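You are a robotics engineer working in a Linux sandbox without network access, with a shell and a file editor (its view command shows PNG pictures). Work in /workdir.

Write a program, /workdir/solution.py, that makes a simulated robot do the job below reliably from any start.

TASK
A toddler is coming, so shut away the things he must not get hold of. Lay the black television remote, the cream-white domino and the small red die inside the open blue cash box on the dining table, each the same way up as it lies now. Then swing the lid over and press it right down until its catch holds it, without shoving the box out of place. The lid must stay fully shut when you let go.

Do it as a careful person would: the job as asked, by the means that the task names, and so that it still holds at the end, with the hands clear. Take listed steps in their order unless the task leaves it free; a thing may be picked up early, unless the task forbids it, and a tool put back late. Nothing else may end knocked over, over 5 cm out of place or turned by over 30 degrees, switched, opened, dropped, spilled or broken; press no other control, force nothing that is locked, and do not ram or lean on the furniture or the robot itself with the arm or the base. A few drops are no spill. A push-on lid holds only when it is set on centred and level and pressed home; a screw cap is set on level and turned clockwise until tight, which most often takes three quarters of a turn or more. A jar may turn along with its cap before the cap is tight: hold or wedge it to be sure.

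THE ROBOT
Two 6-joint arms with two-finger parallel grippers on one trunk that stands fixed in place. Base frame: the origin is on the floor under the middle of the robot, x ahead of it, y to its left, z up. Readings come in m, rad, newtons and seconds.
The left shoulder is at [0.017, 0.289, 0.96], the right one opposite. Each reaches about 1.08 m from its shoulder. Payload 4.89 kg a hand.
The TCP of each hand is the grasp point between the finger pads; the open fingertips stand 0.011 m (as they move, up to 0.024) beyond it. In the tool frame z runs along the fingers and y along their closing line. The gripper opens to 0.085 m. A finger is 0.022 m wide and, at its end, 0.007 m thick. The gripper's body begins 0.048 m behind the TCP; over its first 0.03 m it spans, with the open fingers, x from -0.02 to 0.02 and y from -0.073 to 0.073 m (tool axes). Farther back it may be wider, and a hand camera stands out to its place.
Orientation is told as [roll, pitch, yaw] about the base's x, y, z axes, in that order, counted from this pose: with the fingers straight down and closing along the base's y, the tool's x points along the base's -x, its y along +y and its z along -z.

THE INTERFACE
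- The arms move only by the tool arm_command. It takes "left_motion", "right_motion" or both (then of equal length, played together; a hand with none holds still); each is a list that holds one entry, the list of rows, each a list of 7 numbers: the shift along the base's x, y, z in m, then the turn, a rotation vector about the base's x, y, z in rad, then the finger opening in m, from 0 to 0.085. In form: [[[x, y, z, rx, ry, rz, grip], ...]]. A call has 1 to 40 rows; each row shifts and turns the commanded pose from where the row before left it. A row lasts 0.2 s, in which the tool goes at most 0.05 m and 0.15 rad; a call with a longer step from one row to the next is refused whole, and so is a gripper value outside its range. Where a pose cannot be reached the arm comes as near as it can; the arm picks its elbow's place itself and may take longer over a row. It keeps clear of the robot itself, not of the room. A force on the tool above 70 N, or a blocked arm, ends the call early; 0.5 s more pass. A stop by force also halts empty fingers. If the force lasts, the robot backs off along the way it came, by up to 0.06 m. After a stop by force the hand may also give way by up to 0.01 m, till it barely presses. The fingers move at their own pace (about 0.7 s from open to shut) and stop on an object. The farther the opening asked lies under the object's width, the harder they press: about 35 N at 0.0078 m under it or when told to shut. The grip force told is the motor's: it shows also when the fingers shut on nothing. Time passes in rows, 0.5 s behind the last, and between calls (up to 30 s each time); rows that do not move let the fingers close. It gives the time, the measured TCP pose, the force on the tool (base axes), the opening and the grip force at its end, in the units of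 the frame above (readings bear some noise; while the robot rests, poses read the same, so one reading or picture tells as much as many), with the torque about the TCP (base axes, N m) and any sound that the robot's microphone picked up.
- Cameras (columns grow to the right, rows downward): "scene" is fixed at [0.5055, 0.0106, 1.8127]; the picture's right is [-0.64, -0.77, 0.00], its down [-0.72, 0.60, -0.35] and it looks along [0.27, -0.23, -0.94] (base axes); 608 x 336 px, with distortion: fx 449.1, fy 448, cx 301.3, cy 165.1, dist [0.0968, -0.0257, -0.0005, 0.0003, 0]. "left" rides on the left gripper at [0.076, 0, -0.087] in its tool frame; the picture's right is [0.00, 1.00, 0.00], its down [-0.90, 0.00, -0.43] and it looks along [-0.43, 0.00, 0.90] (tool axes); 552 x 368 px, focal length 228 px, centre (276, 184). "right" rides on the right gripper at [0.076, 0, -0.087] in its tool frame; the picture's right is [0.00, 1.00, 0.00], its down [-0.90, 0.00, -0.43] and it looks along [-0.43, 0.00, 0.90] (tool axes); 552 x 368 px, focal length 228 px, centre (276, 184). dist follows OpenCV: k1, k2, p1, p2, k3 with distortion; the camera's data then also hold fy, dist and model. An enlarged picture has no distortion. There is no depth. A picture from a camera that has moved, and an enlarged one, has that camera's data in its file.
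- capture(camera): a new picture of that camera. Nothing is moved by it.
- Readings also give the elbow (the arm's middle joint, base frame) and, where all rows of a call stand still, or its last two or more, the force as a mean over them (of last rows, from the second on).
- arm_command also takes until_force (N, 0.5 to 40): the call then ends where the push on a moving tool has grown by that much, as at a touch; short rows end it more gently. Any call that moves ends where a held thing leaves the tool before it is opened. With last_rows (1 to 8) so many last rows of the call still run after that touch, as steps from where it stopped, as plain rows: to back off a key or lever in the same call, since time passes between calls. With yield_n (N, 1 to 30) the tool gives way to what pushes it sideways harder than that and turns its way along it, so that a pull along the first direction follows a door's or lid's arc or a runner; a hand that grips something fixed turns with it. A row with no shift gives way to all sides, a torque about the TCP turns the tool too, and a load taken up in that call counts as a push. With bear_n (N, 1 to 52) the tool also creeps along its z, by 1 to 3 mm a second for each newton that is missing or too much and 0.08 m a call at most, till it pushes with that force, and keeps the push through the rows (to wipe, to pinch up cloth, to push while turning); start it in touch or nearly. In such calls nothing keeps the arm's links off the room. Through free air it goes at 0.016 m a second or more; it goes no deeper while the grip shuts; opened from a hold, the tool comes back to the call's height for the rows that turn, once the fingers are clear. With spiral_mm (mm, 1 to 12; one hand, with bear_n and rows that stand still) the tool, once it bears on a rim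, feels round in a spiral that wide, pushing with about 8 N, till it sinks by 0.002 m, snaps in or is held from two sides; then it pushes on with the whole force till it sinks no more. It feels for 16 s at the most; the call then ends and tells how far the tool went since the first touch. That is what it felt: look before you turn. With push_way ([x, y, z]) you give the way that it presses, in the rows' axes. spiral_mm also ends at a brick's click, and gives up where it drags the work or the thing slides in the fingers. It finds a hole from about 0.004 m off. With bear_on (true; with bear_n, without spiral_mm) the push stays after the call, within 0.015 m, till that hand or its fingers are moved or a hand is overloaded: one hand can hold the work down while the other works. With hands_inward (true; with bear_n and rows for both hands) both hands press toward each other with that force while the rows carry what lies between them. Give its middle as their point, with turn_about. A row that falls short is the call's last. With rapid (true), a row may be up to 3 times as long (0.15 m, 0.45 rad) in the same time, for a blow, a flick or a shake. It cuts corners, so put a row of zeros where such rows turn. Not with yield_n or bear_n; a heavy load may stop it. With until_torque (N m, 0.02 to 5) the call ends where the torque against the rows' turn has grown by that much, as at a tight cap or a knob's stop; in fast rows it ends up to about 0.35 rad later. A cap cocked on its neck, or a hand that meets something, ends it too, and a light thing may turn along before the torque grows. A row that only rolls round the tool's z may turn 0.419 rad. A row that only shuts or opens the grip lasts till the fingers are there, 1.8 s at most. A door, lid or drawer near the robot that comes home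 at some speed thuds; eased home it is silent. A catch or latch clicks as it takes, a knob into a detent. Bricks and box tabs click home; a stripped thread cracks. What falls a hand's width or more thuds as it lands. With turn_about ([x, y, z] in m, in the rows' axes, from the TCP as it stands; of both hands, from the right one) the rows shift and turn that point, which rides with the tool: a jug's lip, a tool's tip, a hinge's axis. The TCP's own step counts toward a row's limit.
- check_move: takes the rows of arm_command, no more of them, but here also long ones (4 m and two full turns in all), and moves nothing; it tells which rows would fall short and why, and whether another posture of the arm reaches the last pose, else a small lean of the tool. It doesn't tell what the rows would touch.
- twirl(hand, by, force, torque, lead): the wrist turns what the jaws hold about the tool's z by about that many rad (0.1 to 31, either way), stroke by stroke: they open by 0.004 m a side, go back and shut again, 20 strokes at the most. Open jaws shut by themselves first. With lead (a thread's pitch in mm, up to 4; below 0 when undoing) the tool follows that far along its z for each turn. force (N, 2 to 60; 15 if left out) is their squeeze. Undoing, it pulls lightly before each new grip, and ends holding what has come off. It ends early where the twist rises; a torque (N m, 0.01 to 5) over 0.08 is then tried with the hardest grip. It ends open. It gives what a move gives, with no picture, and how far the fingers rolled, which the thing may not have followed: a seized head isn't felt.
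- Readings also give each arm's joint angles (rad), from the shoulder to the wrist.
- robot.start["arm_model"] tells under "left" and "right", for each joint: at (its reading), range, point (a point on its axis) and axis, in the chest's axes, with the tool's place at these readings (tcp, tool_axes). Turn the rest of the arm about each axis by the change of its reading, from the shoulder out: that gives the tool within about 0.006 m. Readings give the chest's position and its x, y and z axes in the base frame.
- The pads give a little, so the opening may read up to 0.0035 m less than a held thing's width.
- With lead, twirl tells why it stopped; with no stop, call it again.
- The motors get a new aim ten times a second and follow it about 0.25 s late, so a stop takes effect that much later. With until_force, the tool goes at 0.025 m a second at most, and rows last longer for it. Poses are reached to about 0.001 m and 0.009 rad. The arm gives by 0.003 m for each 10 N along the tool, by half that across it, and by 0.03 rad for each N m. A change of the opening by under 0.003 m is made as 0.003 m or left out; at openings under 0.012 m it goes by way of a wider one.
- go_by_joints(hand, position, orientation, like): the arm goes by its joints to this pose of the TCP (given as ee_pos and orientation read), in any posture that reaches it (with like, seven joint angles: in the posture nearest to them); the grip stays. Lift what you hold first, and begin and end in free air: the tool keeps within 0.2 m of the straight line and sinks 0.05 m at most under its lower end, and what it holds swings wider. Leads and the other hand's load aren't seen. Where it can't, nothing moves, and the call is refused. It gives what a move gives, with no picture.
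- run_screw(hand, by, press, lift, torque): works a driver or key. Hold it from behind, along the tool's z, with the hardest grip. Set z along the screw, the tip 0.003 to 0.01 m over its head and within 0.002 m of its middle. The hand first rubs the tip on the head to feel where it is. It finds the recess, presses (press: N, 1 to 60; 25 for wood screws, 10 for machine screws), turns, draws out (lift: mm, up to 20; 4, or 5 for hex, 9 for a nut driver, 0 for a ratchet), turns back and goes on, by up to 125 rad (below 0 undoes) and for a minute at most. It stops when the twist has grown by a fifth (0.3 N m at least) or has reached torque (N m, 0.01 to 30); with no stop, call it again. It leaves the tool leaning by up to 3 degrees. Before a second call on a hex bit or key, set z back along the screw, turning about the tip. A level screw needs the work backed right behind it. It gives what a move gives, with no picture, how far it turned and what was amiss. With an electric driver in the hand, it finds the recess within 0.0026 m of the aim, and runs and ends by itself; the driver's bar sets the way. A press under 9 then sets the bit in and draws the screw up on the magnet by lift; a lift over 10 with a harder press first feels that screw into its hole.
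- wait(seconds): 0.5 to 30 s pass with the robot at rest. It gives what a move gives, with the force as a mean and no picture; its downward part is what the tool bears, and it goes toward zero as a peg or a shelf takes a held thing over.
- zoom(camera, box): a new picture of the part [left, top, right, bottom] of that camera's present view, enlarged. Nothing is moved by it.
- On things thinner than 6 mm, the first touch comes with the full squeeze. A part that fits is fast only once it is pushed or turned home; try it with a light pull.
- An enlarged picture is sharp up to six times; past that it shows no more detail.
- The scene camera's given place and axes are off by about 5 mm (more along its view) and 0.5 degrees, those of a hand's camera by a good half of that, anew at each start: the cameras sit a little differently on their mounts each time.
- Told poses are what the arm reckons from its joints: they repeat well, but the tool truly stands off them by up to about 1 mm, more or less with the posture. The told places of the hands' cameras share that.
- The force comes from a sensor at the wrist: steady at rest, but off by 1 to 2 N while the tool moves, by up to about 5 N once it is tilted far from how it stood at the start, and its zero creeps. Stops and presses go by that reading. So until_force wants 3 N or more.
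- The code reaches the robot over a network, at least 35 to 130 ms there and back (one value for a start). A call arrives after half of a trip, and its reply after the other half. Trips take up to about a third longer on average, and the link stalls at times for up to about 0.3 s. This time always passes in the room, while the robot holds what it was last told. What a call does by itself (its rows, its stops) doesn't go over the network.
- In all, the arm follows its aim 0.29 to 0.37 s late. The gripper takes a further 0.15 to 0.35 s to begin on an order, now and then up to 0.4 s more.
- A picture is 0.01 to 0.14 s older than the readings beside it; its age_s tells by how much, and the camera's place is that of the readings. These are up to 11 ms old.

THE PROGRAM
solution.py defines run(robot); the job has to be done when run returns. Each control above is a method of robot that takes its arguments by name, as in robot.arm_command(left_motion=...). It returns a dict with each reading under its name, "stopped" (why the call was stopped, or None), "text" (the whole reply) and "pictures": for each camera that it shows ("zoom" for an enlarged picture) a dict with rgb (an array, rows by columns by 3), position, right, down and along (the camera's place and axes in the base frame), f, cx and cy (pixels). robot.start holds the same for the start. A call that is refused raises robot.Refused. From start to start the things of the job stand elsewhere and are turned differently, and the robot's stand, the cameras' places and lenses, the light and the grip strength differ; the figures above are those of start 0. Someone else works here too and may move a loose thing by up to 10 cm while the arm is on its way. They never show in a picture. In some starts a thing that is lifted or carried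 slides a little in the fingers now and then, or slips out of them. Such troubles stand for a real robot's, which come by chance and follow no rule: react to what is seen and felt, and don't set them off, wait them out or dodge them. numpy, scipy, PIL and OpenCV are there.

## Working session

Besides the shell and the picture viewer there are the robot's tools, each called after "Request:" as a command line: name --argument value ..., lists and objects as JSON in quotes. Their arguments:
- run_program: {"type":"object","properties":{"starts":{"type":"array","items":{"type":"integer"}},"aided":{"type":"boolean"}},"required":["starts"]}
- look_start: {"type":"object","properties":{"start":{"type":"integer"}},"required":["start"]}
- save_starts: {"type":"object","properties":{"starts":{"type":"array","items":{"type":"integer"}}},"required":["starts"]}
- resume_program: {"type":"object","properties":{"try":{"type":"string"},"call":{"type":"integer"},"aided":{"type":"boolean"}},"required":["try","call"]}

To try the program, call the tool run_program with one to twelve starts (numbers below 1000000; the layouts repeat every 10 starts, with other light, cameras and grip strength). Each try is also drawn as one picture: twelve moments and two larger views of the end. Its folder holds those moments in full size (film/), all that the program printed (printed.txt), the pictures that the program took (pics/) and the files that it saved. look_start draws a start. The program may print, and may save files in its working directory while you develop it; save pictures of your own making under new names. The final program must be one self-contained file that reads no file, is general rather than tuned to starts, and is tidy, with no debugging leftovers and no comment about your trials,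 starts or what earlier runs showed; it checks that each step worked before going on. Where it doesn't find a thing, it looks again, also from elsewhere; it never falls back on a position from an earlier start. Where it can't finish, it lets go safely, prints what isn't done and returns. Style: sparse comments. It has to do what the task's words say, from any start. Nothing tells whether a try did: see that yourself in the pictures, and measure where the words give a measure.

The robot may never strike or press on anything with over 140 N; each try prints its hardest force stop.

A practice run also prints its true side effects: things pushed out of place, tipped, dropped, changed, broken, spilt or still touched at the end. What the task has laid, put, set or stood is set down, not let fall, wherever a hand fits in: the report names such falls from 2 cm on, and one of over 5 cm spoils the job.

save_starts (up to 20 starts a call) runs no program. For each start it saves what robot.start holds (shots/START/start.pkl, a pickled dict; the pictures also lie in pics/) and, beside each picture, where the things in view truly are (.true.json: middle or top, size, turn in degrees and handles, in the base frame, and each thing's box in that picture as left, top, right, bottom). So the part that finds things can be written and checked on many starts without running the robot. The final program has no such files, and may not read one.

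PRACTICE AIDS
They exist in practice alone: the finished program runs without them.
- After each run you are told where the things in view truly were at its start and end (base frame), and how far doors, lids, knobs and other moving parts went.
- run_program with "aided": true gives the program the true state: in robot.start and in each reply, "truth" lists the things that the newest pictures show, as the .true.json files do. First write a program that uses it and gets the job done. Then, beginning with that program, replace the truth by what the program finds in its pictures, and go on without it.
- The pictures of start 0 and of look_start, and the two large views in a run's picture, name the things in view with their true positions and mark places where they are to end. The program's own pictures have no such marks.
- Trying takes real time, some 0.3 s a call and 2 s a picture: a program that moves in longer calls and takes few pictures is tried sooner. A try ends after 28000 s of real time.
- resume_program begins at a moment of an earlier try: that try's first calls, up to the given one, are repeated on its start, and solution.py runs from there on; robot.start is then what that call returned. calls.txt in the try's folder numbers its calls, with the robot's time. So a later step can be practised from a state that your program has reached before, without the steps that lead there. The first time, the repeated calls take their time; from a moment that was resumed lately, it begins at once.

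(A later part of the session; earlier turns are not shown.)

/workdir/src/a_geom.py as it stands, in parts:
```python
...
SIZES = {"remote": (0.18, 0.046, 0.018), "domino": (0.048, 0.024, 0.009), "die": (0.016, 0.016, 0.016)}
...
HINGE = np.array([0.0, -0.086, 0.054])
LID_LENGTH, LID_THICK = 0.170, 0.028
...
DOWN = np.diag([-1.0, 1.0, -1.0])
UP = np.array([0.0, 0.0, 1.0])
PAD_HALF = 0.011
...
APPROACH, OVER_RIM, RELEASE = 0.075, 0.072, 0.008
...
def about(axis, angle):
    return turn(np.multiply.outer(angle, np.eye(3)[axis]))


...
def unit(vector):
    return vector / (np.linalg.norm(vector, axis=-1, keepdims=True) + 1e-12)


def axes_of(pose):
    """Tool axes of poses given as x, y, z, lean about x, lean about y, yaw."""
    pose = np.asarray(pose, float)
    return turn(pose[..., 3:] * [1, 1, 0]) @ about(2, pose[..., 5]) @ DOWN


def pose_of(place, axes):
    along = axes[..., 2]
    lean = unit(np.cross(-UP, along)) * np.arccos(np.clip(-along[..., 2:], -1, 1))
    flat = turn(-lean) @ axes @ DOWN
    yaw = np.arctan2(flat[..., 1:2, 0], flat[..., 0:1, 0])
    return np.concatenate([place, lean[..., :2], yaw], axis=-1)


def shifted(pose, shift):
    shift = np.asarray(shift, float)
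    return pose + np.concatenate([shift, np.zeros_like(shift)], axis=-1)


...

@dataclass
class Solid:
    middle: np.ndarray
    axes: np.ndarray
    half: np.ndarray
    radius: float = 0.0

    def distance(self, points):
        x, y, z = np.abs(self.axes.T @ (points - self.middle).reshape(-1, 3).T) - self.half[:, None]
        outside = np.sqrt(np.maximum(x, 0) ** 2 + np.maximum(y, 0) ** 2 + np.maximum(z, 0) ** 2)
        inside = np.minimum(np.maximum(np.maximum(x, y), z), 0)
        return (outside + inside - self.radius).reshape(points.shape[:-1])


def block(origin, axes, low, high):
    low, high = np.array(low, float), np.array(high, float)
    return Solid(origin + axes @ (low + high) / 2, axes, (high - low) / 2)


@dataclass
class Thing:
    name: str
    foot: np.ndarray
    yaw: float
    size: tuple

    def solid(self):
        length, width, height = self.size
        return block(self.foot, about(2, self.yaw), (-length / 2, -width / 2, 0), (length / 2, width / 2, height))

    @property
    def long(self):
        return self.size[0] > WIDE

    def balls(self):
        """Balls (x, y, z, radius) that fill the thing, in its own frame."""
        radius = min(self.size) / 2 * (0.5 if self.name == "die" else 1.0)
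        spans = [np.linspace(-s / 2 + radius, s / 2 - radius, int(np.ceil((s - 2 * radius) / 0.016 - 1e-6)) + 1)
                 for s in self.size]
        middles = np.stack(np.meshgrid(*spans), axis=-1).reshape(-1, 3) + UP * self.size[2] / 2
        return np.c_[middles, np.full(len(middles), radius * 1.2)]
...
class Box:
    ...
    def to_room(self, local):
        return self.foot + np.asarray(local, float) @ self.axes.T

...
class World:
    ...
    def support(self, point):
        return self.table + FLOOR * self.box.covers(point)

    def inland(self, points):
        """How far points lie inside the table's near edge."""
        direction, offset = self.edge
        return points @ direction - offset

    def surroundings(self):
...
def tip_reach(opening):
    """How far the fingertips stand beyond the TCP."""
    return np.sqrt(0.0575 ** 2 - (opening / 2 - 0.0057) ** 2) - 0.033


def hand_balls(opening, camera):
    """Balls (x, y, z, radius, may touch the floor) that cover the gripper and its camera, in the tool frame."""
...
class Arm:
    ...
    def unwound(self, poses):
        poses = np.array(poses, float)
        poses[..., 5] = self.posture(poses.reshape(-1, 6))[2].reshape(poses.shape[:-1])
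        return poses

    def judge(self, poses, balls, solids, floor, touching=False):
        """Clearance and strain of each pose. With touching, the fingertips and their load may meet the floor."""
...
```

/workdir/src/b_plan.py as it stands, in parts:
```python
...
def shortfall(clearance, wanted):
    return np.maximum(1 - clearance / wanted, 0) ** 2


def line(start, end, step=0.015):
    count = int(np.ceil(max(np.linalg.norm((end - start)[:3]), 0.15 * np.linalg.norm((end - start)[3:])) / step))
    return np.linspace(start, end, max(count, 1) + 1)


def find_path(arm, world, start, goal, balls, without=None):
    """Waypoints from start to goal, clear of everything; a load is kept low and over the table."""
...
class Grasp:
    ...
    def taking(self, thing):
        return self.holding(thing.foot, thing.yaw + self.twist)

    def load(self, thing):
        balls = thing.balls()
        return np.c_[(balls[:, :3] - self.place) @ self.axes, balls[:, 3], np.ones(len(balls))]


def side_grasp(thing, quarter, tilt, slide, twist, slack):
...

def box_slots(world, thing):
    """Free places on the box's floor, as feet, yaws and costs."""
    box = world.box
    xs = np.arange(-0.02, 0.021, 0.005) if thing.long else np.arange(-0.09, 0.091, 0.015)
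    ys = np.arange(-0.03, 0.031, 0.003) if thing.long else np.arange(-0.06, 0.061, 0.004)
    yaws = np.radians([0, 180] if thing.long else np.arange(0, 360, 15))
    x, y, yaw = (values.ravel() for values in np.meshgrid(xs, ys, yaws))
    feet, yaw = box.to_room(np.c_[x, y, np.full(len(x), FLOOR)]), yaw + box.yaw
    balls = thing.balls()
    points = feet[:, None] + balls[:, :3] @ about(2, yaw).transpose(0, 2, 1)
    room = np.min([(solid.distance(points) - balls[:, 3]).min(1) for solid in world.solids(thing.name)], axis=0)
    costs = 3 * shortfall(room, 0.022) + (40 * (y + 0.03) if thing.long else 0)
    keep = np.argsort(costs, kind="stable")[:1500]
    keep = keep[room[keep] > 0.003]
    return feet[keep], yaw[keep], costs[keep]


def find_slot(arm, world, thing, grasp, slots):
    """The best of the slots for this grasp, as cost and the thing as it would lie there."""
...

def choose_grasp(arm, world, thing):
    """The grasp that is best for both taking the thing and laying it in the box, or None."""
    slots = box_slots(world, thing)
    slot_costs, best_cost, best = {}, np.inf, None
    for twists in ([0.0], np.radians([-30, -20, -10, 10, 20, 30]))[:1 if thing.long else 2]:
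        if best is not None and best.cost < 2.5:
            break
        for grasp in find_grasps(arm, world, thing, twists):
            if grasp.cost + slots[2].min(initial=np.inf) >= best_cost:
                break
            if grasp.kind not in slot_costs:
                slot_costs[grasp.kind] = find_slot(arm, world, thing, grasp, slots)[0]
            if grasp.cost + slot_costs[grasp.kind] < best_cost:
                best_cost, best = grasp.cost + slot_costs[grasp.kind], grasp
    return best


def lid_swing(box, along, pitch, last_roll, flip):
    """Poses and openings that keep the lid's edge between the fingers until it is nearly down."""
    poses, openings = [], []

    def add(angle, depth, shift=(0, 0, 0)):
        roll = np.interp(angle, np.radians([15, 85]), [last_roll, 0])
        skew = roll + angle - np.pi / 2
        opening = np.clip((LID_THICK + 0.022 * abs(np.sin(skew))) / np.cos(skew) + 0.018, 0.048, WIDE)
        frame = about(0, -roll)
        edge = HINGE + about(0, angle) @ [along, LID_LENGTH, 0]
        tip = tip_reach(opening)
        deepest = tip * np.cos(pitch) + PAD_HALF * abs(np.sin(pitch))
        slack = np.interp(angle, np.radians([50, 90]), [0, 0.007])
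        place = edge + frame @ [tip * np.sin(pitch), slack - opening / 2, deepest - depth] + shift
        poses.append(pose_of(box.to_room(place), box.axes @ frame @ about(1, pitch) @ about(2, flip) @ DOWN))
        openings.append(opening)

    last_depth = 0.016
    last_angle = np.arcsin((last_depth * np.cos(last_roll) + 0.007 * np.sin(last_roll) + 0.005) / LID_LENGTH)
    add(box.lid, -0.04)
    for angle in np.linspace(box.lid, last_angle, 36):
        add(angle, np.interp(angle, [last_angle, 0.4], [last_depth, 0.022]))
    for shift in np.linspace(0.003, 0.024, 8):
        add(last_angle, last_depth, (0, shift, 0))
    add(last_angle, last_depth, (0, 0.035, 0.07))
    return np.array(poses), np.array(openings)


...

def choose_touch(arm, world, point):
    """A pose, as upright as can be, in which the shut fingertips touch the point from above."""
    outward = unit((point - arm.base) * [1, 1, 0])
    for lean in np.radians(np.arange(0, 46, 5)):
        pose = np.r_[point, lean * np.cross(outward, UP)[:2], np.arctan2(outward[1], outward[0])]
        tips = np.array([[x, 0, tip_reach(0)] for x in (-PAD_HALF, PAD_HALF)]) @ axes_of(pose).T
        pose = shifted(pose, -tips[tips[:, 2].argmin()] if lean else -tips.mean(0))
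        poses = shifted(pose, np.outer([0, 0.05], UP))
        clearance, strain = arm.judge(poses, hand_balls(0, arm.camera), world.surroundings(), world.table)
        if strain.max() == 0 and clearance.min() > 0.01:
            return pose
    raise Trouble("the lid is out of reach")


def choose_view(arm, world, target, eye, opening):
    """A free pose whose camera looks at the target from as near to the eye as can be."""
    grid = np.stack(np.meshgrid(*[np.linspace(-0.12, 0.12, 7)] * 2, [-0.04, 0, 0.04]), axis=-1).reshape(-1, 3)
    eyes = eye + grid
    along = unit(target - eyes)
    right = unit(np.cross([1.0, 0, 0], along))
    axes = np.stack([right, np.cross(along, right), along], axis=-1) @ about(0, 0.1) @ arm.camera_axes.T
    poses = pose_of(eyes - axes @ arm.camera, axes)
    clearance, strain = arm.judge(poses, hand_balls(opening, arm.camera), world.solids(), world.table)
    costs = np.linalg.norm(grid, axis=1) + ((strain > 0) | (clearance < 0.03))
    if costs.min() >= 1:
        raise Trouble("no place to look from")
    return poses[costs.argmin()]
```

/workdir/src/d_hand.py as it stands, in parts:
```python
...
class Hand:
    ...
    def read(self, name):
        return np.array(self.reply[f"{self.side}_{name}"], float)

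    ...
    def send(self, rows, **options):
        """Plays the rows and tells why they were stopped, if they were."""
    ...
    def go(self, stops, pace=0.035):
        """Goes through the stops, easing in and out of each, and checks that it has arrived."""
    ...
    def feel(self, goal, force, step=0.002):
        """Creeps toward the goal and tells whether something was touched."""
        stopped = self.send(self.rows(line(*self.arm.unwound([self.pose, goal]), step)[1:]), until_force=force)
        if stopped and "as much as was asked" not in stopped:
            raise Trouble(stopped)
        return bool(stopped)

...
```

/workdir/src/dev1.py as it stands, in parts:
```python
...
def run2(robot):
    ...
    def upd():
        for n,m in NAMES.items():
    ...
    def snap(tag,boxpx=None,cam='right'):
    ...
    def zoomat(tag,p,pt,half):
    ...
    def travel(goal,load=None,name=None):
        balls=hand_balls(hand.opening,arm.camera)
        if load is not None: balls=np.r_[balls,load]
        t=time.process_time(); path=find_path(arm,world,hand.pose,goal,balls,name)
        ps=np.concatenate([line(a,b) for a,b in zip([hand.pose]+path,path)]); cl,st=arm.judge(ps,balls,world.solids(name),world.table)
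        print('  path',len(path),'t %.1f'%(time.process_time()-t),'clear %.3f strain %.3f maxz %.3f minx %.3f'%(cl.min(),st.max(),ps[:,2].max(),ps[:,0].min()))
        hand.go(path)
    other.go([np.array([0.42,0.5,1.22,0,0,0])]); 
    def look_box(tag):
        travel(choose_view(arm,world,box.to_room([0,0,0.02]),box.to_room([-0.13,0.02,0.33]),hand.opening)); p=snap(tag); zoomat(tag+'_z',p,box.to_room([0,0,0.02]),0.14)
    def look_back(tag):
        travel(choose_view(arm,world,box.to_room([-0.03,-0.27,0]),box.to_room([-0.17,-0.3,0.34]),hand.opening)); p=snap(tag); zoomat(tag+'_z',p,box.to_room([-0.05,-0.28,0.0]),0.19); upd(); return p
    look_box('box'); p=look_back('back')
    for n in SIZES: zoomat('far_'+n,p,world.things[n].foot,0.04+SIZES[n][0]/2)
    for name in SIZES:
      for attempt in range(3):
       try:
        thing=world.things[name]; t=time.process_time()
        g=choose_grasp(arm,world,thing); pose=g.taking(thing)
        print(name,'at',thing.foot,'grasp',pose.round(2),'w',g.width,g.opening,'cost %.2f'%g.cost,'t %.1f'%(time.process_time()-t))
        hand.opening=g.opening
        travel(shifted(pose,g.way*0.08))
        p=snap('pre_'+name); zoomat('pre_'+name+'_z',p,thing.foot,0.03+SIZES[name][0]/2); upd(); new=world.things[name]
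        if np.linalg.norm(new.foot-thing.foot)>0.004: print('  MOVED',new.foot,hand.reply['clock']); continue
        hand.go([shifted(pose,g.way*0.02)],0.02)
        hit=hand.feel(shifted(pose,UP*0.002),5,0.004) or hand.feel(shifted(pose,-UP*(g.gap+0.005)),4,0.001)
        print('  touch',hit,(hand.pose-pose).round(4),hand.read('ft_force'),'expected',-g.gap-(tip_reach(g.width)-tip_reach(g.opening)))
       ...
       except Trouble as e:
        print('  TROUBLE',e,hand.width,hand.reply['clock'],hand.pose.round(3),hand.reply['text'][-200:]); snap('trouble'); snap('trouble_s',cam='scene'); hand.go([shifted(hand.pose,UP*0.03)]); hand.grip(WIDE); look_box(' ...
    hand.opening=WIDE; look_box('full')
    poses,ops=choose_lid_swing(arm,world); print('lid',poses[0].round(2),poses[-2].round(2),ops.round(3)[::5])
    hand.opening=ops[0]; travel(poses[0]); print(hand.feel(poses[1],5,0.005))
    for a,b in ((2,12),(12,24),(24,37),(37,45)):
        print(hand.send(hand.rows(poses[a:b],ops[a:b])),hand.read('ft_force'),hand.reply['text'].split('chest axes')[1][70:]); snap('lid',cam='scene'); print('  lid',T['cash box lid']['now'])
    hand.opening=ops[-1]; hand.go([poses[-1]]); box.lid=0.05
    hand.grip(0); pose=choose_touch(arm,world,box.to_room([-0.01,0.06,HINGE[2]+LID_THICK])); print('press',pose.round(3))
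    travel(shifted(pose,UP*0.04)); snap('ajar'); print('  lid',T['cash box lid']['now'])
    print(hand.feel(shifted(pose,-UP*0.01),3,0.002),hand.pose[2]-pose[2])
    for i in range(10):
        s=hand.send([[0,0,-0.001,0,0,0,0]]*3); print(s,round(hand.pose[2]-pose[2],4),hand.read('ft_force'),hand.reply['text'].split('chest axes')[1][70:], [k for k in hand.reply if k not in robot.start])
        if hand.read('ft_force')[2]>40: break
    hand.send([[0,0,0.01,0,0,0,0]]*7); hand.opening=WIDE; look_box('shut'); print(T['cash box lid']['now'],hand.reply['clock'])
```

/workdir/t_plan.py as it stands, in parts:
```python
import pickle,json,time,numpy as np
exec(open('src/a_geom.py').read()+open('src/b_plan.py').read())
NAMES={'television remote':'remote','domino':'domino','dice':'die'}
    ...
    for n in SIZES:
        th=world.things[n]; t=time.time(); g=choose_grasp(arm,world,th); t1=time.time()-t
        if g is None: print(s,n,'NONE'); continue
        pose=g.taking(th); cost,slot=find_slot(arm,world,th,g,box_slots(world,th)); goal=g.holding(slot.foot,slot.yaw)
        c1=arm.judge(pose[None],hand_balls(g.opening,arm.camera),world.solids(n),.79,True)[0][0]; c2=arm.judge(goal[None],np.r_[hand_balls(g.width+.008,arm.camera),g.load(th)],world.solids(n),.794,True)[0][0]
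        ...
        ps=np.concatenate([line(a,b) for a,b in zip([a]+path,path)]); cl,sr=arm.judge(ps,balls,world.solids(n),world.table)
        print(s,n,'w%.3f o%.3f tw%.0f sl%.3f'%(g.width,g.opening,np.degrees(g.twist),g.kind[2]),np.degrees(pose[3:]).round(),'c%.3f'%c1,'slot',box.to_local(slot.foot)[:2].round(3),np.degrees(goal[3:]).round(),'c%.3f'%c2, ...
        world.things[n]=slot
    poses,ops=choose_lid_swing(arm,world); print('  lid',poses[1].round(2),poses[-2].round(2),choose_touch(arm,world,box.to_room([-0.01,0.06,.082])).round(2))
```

```bash
cd /workdir; python3 - <<'E'
b=open('src/b_plan.py').read()
i=b.index("@dataclass\nclass Grasp"); j=b.index("def box_slots")
b=b[:i]+'''@dataclass
class Grasp:
    """The tool's place and axes in the held thing's frame; way is the direction out, in the room."""
    place: np.ndarray
    axes: np.ndarray
    width: float
    opening: float
    gap: float
    kind: tuple
    way: np.ndarray = None
    cost: float = 0.0

    def holding(self, foot, yaw):
        axes = about(2, yaw)
        return pose_of(foot + axes @ self.place, axes @ self.axes)

    def load(self, thing):
        balls = thing.balls()
        return np.c_[(balls[:, :3] - self.place) @ self.axes, balls[:, 3], np.ones(len(balls))]


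def side_grasp(thing, quarter, tilt, slide, slack):
    """Pads flat on two opposite sides, the tool tilted about the closing line."""
    width, height = thing.size[1 - quarter % 2], thing.size[2]
    gap = min(height / 5, 0.004)
    leaning = about(1, tilt) @ DOWN
    across, back = np.meshgrid(np.linspace(-PAD_HALF, PAD_HALF, 23), np.linspace(0, 0.03, 31))
    pad = np.c_[across.ravel(), 0 * back.ravel(), tip_reach(width) - back.ravel()] @ leaning.T
    rise = gap - pad[:, 2].min()
    touch = pad[pad[:, 2] + rise < height, 0].mean()
    heading = about(2, quarter * np.pi / 2)
    return Grasp(heading @ [slide - touch, 0, rise], heading @ leaning, width, width + slack, gap, (width, tilt, slide))


def find_grasps(arm, world, thing):
    solids = world.solids(thing.name)
    away = world.box.axes @ [0, -1.0, 0]
    grasps = []
    for quarter, tilt, slide, slack in product(
            (0, 2) if thing.long else range(4), np.radians(np.arange(-45, 46, 5)),
            (0, -0.015, 0.015, -0.03, 0.03) if thing.long else (0,), (0.018, 0.01)):
        grasp = side_grasp(thing, quarter, tilt, slide, slack)
        pose = grasp.holding(thing.foot, thing.yaw)
        backward = -axes_of(pose)[:, 2]
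        ways = unit(np.array([backward + UP, UP, backward, backward + 0.5 * away]))
        poses = shifted(pose, ways[:, None] * np.linspace(0, APPROACH, 4)[:, None]).reshape(-1, 6)
        balls = np.r_[hand_balls(grasp.opening, arm.camera), grasp.load(thing)]
        clearance, strain = (values.reshape(4, 4) for values in
                             arm.judge(poses, balls, solids, world.support(thing.foot), touching=True))
        costs = 2 * shortfall(clearance, 0.025).mean(1) + 8 * shortfall(clearance.min(1), 0.02) + 0.02 * np.arange(4)
        costs[(strain.max(1) > 0) | (clearance.min(1) < 0.002)] = np.inf
        cost = costs.min() + 1.2 * tilt ** 2 + 0.04 * pose[5] ** 2 + 40 * abs(slide) + 0.7 * (slack < 0.012)
        if cost < np.inf:
            grasps.append(replace(grasp, way=ways[costs.argmin()], cost=cost))
    return sorted(grasps, key=lambda grasp: grasp.cost)


def room_round(thing, feet, yaws, solids):
    """How far the thing would be from the nearest solid in each of these places."""
    balls = thing.balls()
    points = feet[:, None] + balls[:, :3] @ about(2, yaws).transpose(0, 2, 1)
    return np.min([(solid.distance(points) - balls[:, 3]).min(1) for solid in solids], axis=0)


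'''+b[j:]
b=b.replace('''    balls = thing.balls()
    points = feet[:, None] + balls[:, :3] @ about(2, yaw).transpose(0, 2, 1)
    room = np.min([(solid.distance(points) - balls[:, 3]).min(1) for solid in world.solids(thing.name)], axis=0)
''','''    room = room_round(thing, feet, yaw, world.solids(thing.name))
''')
i=b.index("def choose_grasp"); j=b.index("def lid_swing")
b=b[:i]+'''def choose_grasp(arm, world, thing):
    """Cost and grasp that are best for both taking the thing and laying it in the box."""
    slots = box_slots(world, thing)
    slot_costs, best_cost, best = {}, np.inf, None
    for grasp in find_grasps(arm, world, thing):
        if grasp.cost + slots[2].min(initial=np.inf) >= best_cost:
            break
        if grasp.kind not in slot_costs:
            slot_costs[grasp.kind] = find_slot(arm, world, thing, grasp, slots)[0]
        if grasp.cost + slot_costs[grasp.kind] < best_cost:
            best_cost, best = grasp.cost + slot_costs[grasp.kind], grasp
    return best_cost, best


def fingertip_pose(point, heading, lean, flip):
    """The pose that puts the lowest edge of the shut fingertips on the point, pointing down and along the heading."""
    axes = about(2, heading) @ about(1, -lean) @ about(2, flip) @ DOWN
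    tips = np.array([[x, 0, tip_reach(0)] for x in (-PAD_HALF, PAD_HALF)]) @ axes.T
    return pose_of(point - tips[tips[:, 2].argmin()], axes)


def choose_fingertip(arm, world, points, shift, solids):
    """A free pose, or None, for bearing on one of the points from above and moving on by the shift."""
    poses = np.array([fingertip_pose(*choice) for choice in product(
        points, np.radians(np.arange(0, 360, 15)), np.radians([10, 20, 30, 40, 50]), (0, np.pi))])
    backward = unit(0.3 * UP - axes_of(poses)[:, :, 2]) * 0.05
    moves = [0 * backward + shift * k / 3 for k in range(4)] + [backward, backward + shift]
    judged = [arm.judge(shifted(poses, move), hand_balls(0, arm.camera), solids, world.table, touching=True)
              for move in moves]
    clearance, strain = np.min([j[0] for j in judged], axis=0), np.max([j[1] for j in judged], axis=0)
    costs = 5 * shortfall(clearance, 0.03) + (poses[:, 3:5] ** 2).sum(1) + 0.05 * poses[:, 5] ** 2
    costs[(strain > 0) | (clearance < 0.003)] = np.inf
    best = costs.argmin()
    return (poses[best], backward[best]) if costs[best] < np.inf else None


def choose_slide(arm, world, thing, cost_now):
    """Fingertip pose, way back and shift that draw a cramped thing into the open, or None if that gains little."""
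    solids = world.solids(thing.name)
    options = []
    for heading, distance in product(np.radians(np.arange(0, 360, 22.5)), (0.04, 0.07, 0.1)):
        shift = about(2, heading) @ [distance, 0, 0]
        feet = thing.foot + np.outer(np.linspace(0, 1, 12), shift)
        room = room_round(thing, feet, np.full(len(feet), thing.yaw), solids)
        if room.min() >= min(0.01, room[0] - 0.001) and world.inland(feet[-1]) > 0.02 + thing.size[0] / 2:
            column = feet[-1] + np.outer([0.03, 0.08, 0.14, 0.2], UP)
            space = min(0.11, *(solid.distance(column).min() for solid in solids))
            beyond = max(np.linalg.norm((feet[-1] - arm.base)[:2]) - 0.88, 0)
            options.append((0.15 * distance + beyond - space, shift))
    # On the remote the fingertip must stay off the row of keys.
    spots = [(x, y) for x in (-0.0165, 0.0165) for y in (-0.015, 0.015)] if thing.long else [(0, 0)]
    points = [thing.foot + about(2, thing.yaw) @ [x, y, thing.size[2]] for x, y in spots]
    for _, shift in sorted(options, key=lambda option: option[0])[:5]:
        if choose_grasp(arm, world, replace(thing, foot=thing.foot + shift))[0] < cost_now - 1.5:
            fingertip = choose_fingertip(arm, world, points, shift, solids)
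            if fingertip:
                return (*fingertip, shift)
    return None


'''+b[j:]
i=b.index("def choose_touch"); j=b.index("def choose_view")
b=b[:i]+b[j:]
open('src/b_plan.py','w').write(b)

t=open('t_plan.py').read()
t=t.replace("g=choose_grasp(arm,world,th); t1=time.time()-t","""c0,g=choose_grasp(arm,world,th)
        if g is None or g.cost>1.5:
            sl=choose_slide(arm,world,th,c0)
            if sl: th=world.things[n]=replace(th,foot=th.foot+sl[2]); print('   slide',round(c0,1),sl[2].round(3),np.degrees(sl[0][3:]).round(),arm.judge(sl[0][None],hand_balls(0,arm.camera),world.solids(n),.79,True)[0]); c0,g=choose_grasp(arm,world,th)
        t1=time.time()-t""").replace("g.taking(th)","g.holding(th.foot,th.yaw)").replace("tw%.0f sl%.3f'%(g.width,g.opening,np.degrees(g.twist),","cost %.1f %.1f sl%.3f'%(g.width,g.opening,g.cost,c0,").replace(",choose_touch(arm,world,box.to_room([-0.01,0.06,.082])).round(2)","")
open('t_plan.py','w').write(t)
t=open('src/dev1.py').read()
t=t.replace("g=choose_grasp(arm,world,thing); pose=g.taking(thing)","""c0,g=choose_grasp(arm,world,thing)
        if g is None or g.cost>1.5:
            sl=choose_slide(arm,world,thing,c0)
            if sl:
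                pose,back,shift=sl; hand.opening=0; travel(shifted(pose,back)); p=snap('slide_'+name); zoomat('slide_'+name+'_z',p,thing.foot,0.03+SIZES[name][0]/2); upd()
                if np.linalg.norm(world.things[name].foot-thing.foot)>0.004: print('  MOVED',world.things[name].foot,hand.reply['clock']); continue
                hand.go([shifted(pose,UP*0.008)],0.02); hand.feel(shifted(pose,-UP*.004),3,0.001); n=int(np.linalg.norm(shift)/0.005)
                hand.send([[*(shift/n),0,0,0,0]]*n,bear_n=4,push_way=[0,0,-1]); hand.go([shifted(hand.pose,back)]); snap('slid_'+name); upd(); print('  slid',shift,world.things[name].foot-thing.foot); continue
        pose=g.holding(thing.foot,thing.yaw)""").replace("for attempt in range(3)","for attempt in range(4)")
t=t.replace("pose=choose_touch(arm,world,box.to_room([-0.01,0.06,HINGE[2]+LID_THICK]))","pose,_=choose_fingertip(arm,world,[box.to_room([-0.01,0.062,HINGE[2]+LID_THICK])],0*UP,world.surroundings())")
t=t.replace("path=find_path(arm,world,hand.pose,goal,balls,name)","path=find_path(arm,world,hand.pose,goal,balls,name); start=arm.unwound(hand.pose)").replace("zip([hand.pose]+path,path)","zip([start]+path,path)").replace("for i in range(10):","for i in range(8):")
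open('src/dev1.py','w').write(t)
E
python3 t_plan.py | grep -v "lid \["; cat src/a_geom.py src/b_plan.py src/d_hand.py src/dev1.py > solution.py
```

```text
0 remote w0.046 o0.064 cost 0.8 2.0 sl-0.015 [-5.  1. 82.] c0.022 slot [-0.005 -0.009] [ 0.  5. -0.] c0.012 | path c0.023 s0.000 z1.065 x0.765 t 0.9 0.9
   slide 4.7 [-0.  -0.1  0. ] [ 26. -15.  60.] [0.02442652]
0 domino w0.048 o0.066 cost 0.1 0.8 sl0.000 [-6.  8. 38.] c0.021 slot [-0.045  0.04 ] [-10.   0.  90.] c0.013 | path c0.020 s0.000 z1.060 x0.742 t 2.3 0.7
0 die w0.016 o0.034 cost 0.0 1.4 sl0.000 [ 3. -9. 19.] c0.041 slot [-0.06  -0.056] [-10.   0. -90.] c0.009 | path c0.022 s0.000 z0.896 x0.694 t 0.8 0.7
1 remote w0.046 o0.064 cost 1.2 2.3 sl-0.030 [  4.   3. -53.] c0.026 slot [-0.005 -0.009] [0. 5. 0.] c0.012 | path c0.023 s0.000 z1.067 x0.800 t 0.7 0.8
   slide 5.5 [-0.  -0.1  0. ] [40. -0. 90.] [0.02270008]
1 domino w0.024 o0.042 cost 0.1 2.2 sl0.000 [ 5.  0. 95.] c0.041 slot [-0.06   0.048] [ -5.   0. -90.] c0.008 | path c0.023 s0.000 z0.895 x0.697 t 1.8 0.7
1 die w0.016 o0.034 cost 0.6 2.5 sl0.000 [ 14.   5. 108.] c0.017 slot [-0.06  -0.056] [-15.   0. -90.] c0.007 | path c0.023 s0.000 z0.898 x0.691 t 0.4 0.7
2 remote w0.046 o0.064 cost 0.5 2.0 sl0.000 [ 25.  25. -45.] c0.036 slot [-0.01  -0.003] [ -0. -35. 180.] c0.015 | path c0.021 s0.000 z1.073 x0.759 t 0.9 0.9
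   slide inf [-0.071 -0.071  0.   ] [ 28. -28.  45.] [0.02197021]
2 domino w0.048 o0.066 cost 0.1 2.7 sl0.000 [  1. -10.   3.] c0.027 slot [-0.045 -0.056] [-10.   0. -90.] c0.006 | path c0.023 s0.000 z0.894 x0.705 t 1.4 0.6
2 die w0.016 o0.034 cost 0.0 0.8 sl0.000 [ -3.  -4. -40.] c0.035 slot [-0.06   0.044] [ -5.   0. -90.] c0.011 | path c0.022 s0.000 z1.065 x0.820 t 0.6 0.7
3 remote w0.046 o0.064 cost 1.0 2.1 sl-0.015 [29. -8. 75.] c0.038 slot [-0.01  -0.006] [  0. -30.   0.] c0.014 | path c0.027 s0.000 z1.072 x0.824 t 0.9 0.8
3 domino w0.024 o0.042 cost 0.2 2.6 sl0.000 [  4.   3. 131.] c0.024 slot [-0.06   0.048] [ -5.   0. -90.] c0.006 | path c0.024 s0.000 z0.896 x0.694 t 0.6 0.7
3 die w0.016 o0.034 cost 0.0 1.0 sl0.000 [  2. -10.  10.] c0.035 slot [-0.06  -0.056] [-10.   0. -90.] c0.011 | path c0.022 s0.000 z1.066 x0.820 t 0.5 0.6
4 remote w0.046 o0.064 cost 1.0 2.0 sl-0.015 [-14. -27. -27.] c0.020 slot [-0.01  -0.006] [ -0. -30.  -0.] c0.014 | path c0.024 s0.000 z1.068 x0.782 t 0.8 0.7
4 domino w0.048 o0.066 cost 0.2 4.2 sl0.000 [ 17. -11.  56.] c0.025 slot [-0.045 -0.056] [-20.   0. -90.] c0.003 | path c0.023 s0.000 z0.897 x0.710 t 0.3 0.7
4 die w0.016 o0.034 cost 0.0 0.5 sl0.000 [ 0. -5.  1.] c0.041 slot [-0.06   0.044] [ -5.   0. -90.] c0.012 | path c0.023 s0.000 z0.897 x0.692 t 0.5 0.7
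5 remote w0.046 o0.064 cost 0.4 2.0 sl0.000 [-2. 35.  4.] c0.035 slot [-0.01  -0.003] [ -0. -35. 180.] c0.015 | path c0.021 s0.000 z1.069 x0.776 t 0.7 0.9
5 domino w0.048 o0.066 cost 0.1 2.6 sl0.000 [ -8.  -7. -49.] c0.031 slot [-0.045 -0.056] [-10.   0. -90.] c0.006 | path c0.022 s0.000 z1.062 x0.778 t 0.8 0.6
5 die w0.016 o0.034 cost 0.0 0.8 sl0.000 [-1.  5. 17.] c0.041 slot [-0.06   0.044] [-5.  0. 90.] c0.011 | path c0.021 s0.000 z1.064 x0.797 t 0.6 0.7
6 remote w0.046 o0.064 cost 0.2 1.7 sl0.000 [ -2. -25.  -4.] c0.040 slot [-0.015 -0.006] [ -0. -25.  -0.] c0.013 | path c0.024 s0.000 z1.068 x0.866 t 0.6 0.8
6 domino w0.024 o0.042 cost 0.1 2.5 sl0.000 [ -5.  -0. -86.] c0.041 slot [-0.06   0.048] [ -5.   0. -90.] c0.006 | path c0.023 s0.000 z0.905 x0.742 t 0.7 0.6
6 die w0.016 o0.034 cost 0.2 2.2 sl0.000 [19. -7. 68.] c0.024 slot [-0.06  -0.056] [ -19.    5. -105.] c0.007 | path c0.021 s0.000 z0.898 x0.743 t 0.4 0.7
7 remote w0.046 o0.064 cost 1.1 2.2 sl-0.015 [ 28.  11. 111.] c0.038 slot [-0.01  -0.006] [  0. -30.   0.] c0.014 | path c0.021 s0.000 z0.940 x0.688 t 0.8 0.8
7 domino w0.048 o0.066 cost 0.7 5.9 sl0.000 [ 24.   5. 102.] c0.017 slot [-0.06  -0.052] [ -24.    6. -105.] c0.003 | path c0.020 s0.000 z0.983 x0.693 t 0.3 0.8
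7 die w0.016 o0.034 cost 0.0 0.6 sl0.000 [-2.  5. 20.] c0.022 slot [-0.03   0.044] [-5.  0. 90.] c0.012 | path c0.022 s0.000 z1.064 x0.726 t 0.6 0.7
8 remote w0.046 o0.064 cost 0.1 1.3 sl0.000 [  5.   1. -80.] c0.026 slot [-0.01  -0.009] [0. 5. 0.] c0.012 | path c0.026 s0.000 z1.068 x0.831 t 0.7 0.8
8 domino w0.048 o0.066 cost 0.0 0.8 sl0.000 [  2. -10.  12.] c0.043 slot [-0.045  0.04 ] [-10.   0. -90.] c0.013 | path c0.024 s0.000 z0.897 x0.698 t 0.9 0.6
8 die w0.016 o0.034 cost 0.2 1.6 sl0.000 [  9.   4. 116.] c0.023 slot [-0.06  -0.056] [-10.   0. -90.] c0.009 | path c0.023 s0.000 z0.896 x0.694 t 0.8 0.7
9 remote w0.046 o0.064 cost 0.1 1.3 sl0.000 [-5.  0. 86.] c0.044 slot [-0.01  -0.009] [ 0.  5. -0.] c0.012 | path c0.025 s0.000 z1.067 x0.810 t 0.7 0.8
   slide 6.9 [-0.038 -0.092  0.   ] [ 35. -20.  60.] [0.03172911]
9 domino w0.048 o0.066 cost 0.0 0.8 sl0.000 [  2.  10. -14.] c0.043 slot [-0.045  0.04 ] [-10.   0.  90.] c0.013 | path c0.022 s0.000 z0.898 x0.694 t 2.2 0.7
9 die w0.016 o0.034 cost 0.0 1.3 sl0.000 [ 4. -9. 22.] c0.041 slot [-0.06  -0.056] [-10.   0. -90.] c0.009 | path c0.022 s0.000 z1.066 x0.820 t 0.7 0.7
```

Request:
run_program --starts '[2]' --aided true

```text
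start 2: the program ran to its end; ended at 207 s after 107 calls; force stops 0; side effects: none; picture: runs/007_start2/film.png
truly, at the start (base frame, m): television remote middle [0.741, -0.37, 0.799], turned -45.0 degrees; cash box top [0.88, -0.03, 0.794], turned -180.0 degrees; domino middle [0.943, -0.202, 0.794], turned 93.0 degrees; dice middle [0.978, -0.452, 0.798], turned -130.0 degrees; cash box lid middle [0.88, -0.16, 0.924], turned to 105.0 degrees (shut 0.0, open 105.0); television remote volume key middle [0.719, -0.348, 0.81], slid to -0.0 (shut 0.0, open 0.002); television remote channel down key middle [0.742, -0.371, 0.81], slid to -0.0 (shut 0.0, open 0.002); television remote channel up key middle [0.766, -0.395, 0.81], slid to -0.0 (shut 0.0, open 0.002); television remote power key middle [0.789, -0.418, 0.81], slid to -0.0 (shut 0.0, open 0.002)
truly, at the end (base frame, m): television remote middle [0.869, -0.034, 0.803], turned 180.0 degrees; cash box top [0.88, -0.03, 0.794], turned -180.0 degrees; cash box lid middle [0.88, -0.028, 0.866], turned to -0.0 degrees (shut 0.0, open 105.0); cash box middle [0.88, -0.03, 0.816], turned -180.0 degrees; glass bowl middle [1.11, -0.26, 0.874], turned -180.0 degrees
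truly, parts that move: cash box lid turns from 0 (shut) to 105 (open) degrees: 105 at the start, -0 to 105 on the way, -0 at the end; television remote volume key slides from 0 (shut) to 2 (open) mm: -0 at the start, -0 to -0 on the way, -0 at the end; television remote channel down key slides from 0 (shut) to 2 (open) mm: -0 at the start, -0 to -0 on the way, -0 at the end; television remote channel up key slides from 0 (shut) to 2 (open) mm: -0 at the start, -0 to -0 on the way, -0 at the end; television remote power key slides from 0 (shut) to 2 (open) mm: -0 at the start, -0 to -0 on the way, -0 at the end
  path 3 t 0.6 clear 0.023 strain 0.000 maxz 0.893 minx 0.704
  over 0.048 107.6 {'name': 'domino', 'centre': [0.835, -0.087, 0.871], 'size': [0.048, 0.024, 0.009], 'yaw': 0.0, 'tilt': 0, 'foot_top_z': [0.866, 0.875]}
  set True [-0.0002 -0.0002  0.0012  0.0035 -0.0046 -0.0018] [-0.8  0.6  1.5]
  open 0.056 [-0.5  0.3  0.5]
  laid off by [0. 0. 0.] 0.0
die at [ 0.978 -0.452  0.79 ] grasp [ 0.98 -0.45  0.82 -0.06 -0.07 -0.7 ] w 0.016 0.034 cost 0.03 t 0.6
  path 3 t 0.7 clear 0.025 strain 0.000 maxz 1.074 minx 0.836
  touch True [ 0.0001  0.     -0.0038 -0.0001  0.003   0.    ] [-0.5  0.3  1.4] expected -0.0042752621957651196
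  up [-0.0001  0.      0.0002 -0.0006 -0.007   0.0003] [-0.4  0.5  0.7]
  width 0.016 29.4 [-0.5  0.7  0.3]
  lifted 0.016 [-1.2  0.6  0. ] 137.0
  slot [-0.06   0.044  0.004] [ 0.82  0.02  0.82 -0.09  0.   -1.57] cost 0.73
  path 3 t 0.6 clear 0.022 strain 0.000 maxz 1.065 minx 0.820
  over 0.016 144.9 {'name': 'dice', 'centre': [0.82, 0.015, 0.875], 'size': [0.016, 0.016, 0.016], 'yaw': -180.0, 'tilt': 1, 'foot_top_z': [0.867, 0.883]}
  set True [ 0.0004 -0.0002  0.0004 -0.0017  0.0038  0.0016] [-0.8  0.2  1.4]
  open 0.024 [-0.5  0.6  0.6]
  laid off by [-0. -0.  0.] 0.0
  path 1 t 0.0 clear 0.049 strain 0.000 maxz 1.030 minx 0.782
lid [ 0.78 -0.18  1.07  0.   -0.35  0.  ] [ 0.78  0.05  0.89 -0.67 -0.38  0.13] [0.053 0.048 0.049 0.052 0.055 0.059 0.064 0.073 0.076 0.076]
  path 3 t 0.4 clear 0.029 strain 0.000 maxz 1.071 minx 0.778
False
None [-1.1 -1.   1. ] 
  lid 82.5
None [-2.3  0.9  0.1] 
  lid 43.1
None [-2.4  2.  -0.6] 
  lid 6.7
None [-2.2 -0.9  0.6] 
  lid -0.0
press [ 0.876  0.034  0.898  0.045 -0.169  0.262]
  path 1 t 0.0 clear 0.032 strain 0.002 maxz 0.962 minx 0.779
  lid -0.0
True 0.0008409966048480433
None 0.0007 [-0.9  0.3  6.2]  ["right joints allow a turn about the tool's z of"]
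None 0.0007 [-0.6  0.6 11.1]  ["right joints allow a turn about the tool's z of"]
None 0.0007 [-1.1  0.2 15.2]  ["right joints allow a turn about the tool's z of"]
None 0.0007 [-1.6  0.1 19.7]  ["right joints allow a turn about the tool's z of"]
None 0.0006 [-2.4 -0.6 24.3]  ["right joints allow a turn about the tool's z of"]
None 0.0006 [-3.2 -0.4 28.8]  ["right joints allow a turn about the tool's z of"]
None 0.0006 [-3.4 -0.7 33.7]  ["right joints allow a turn about the tool's z of"]
None 0.0006 [-3.8 -0.8 38.3]  ["right joints allow a turn about the tool's z of"]
  path 1 t 0.0 clear 0.039 strain 0.004 maxz 1.030 minx 0.782
-0.0 207.1
```

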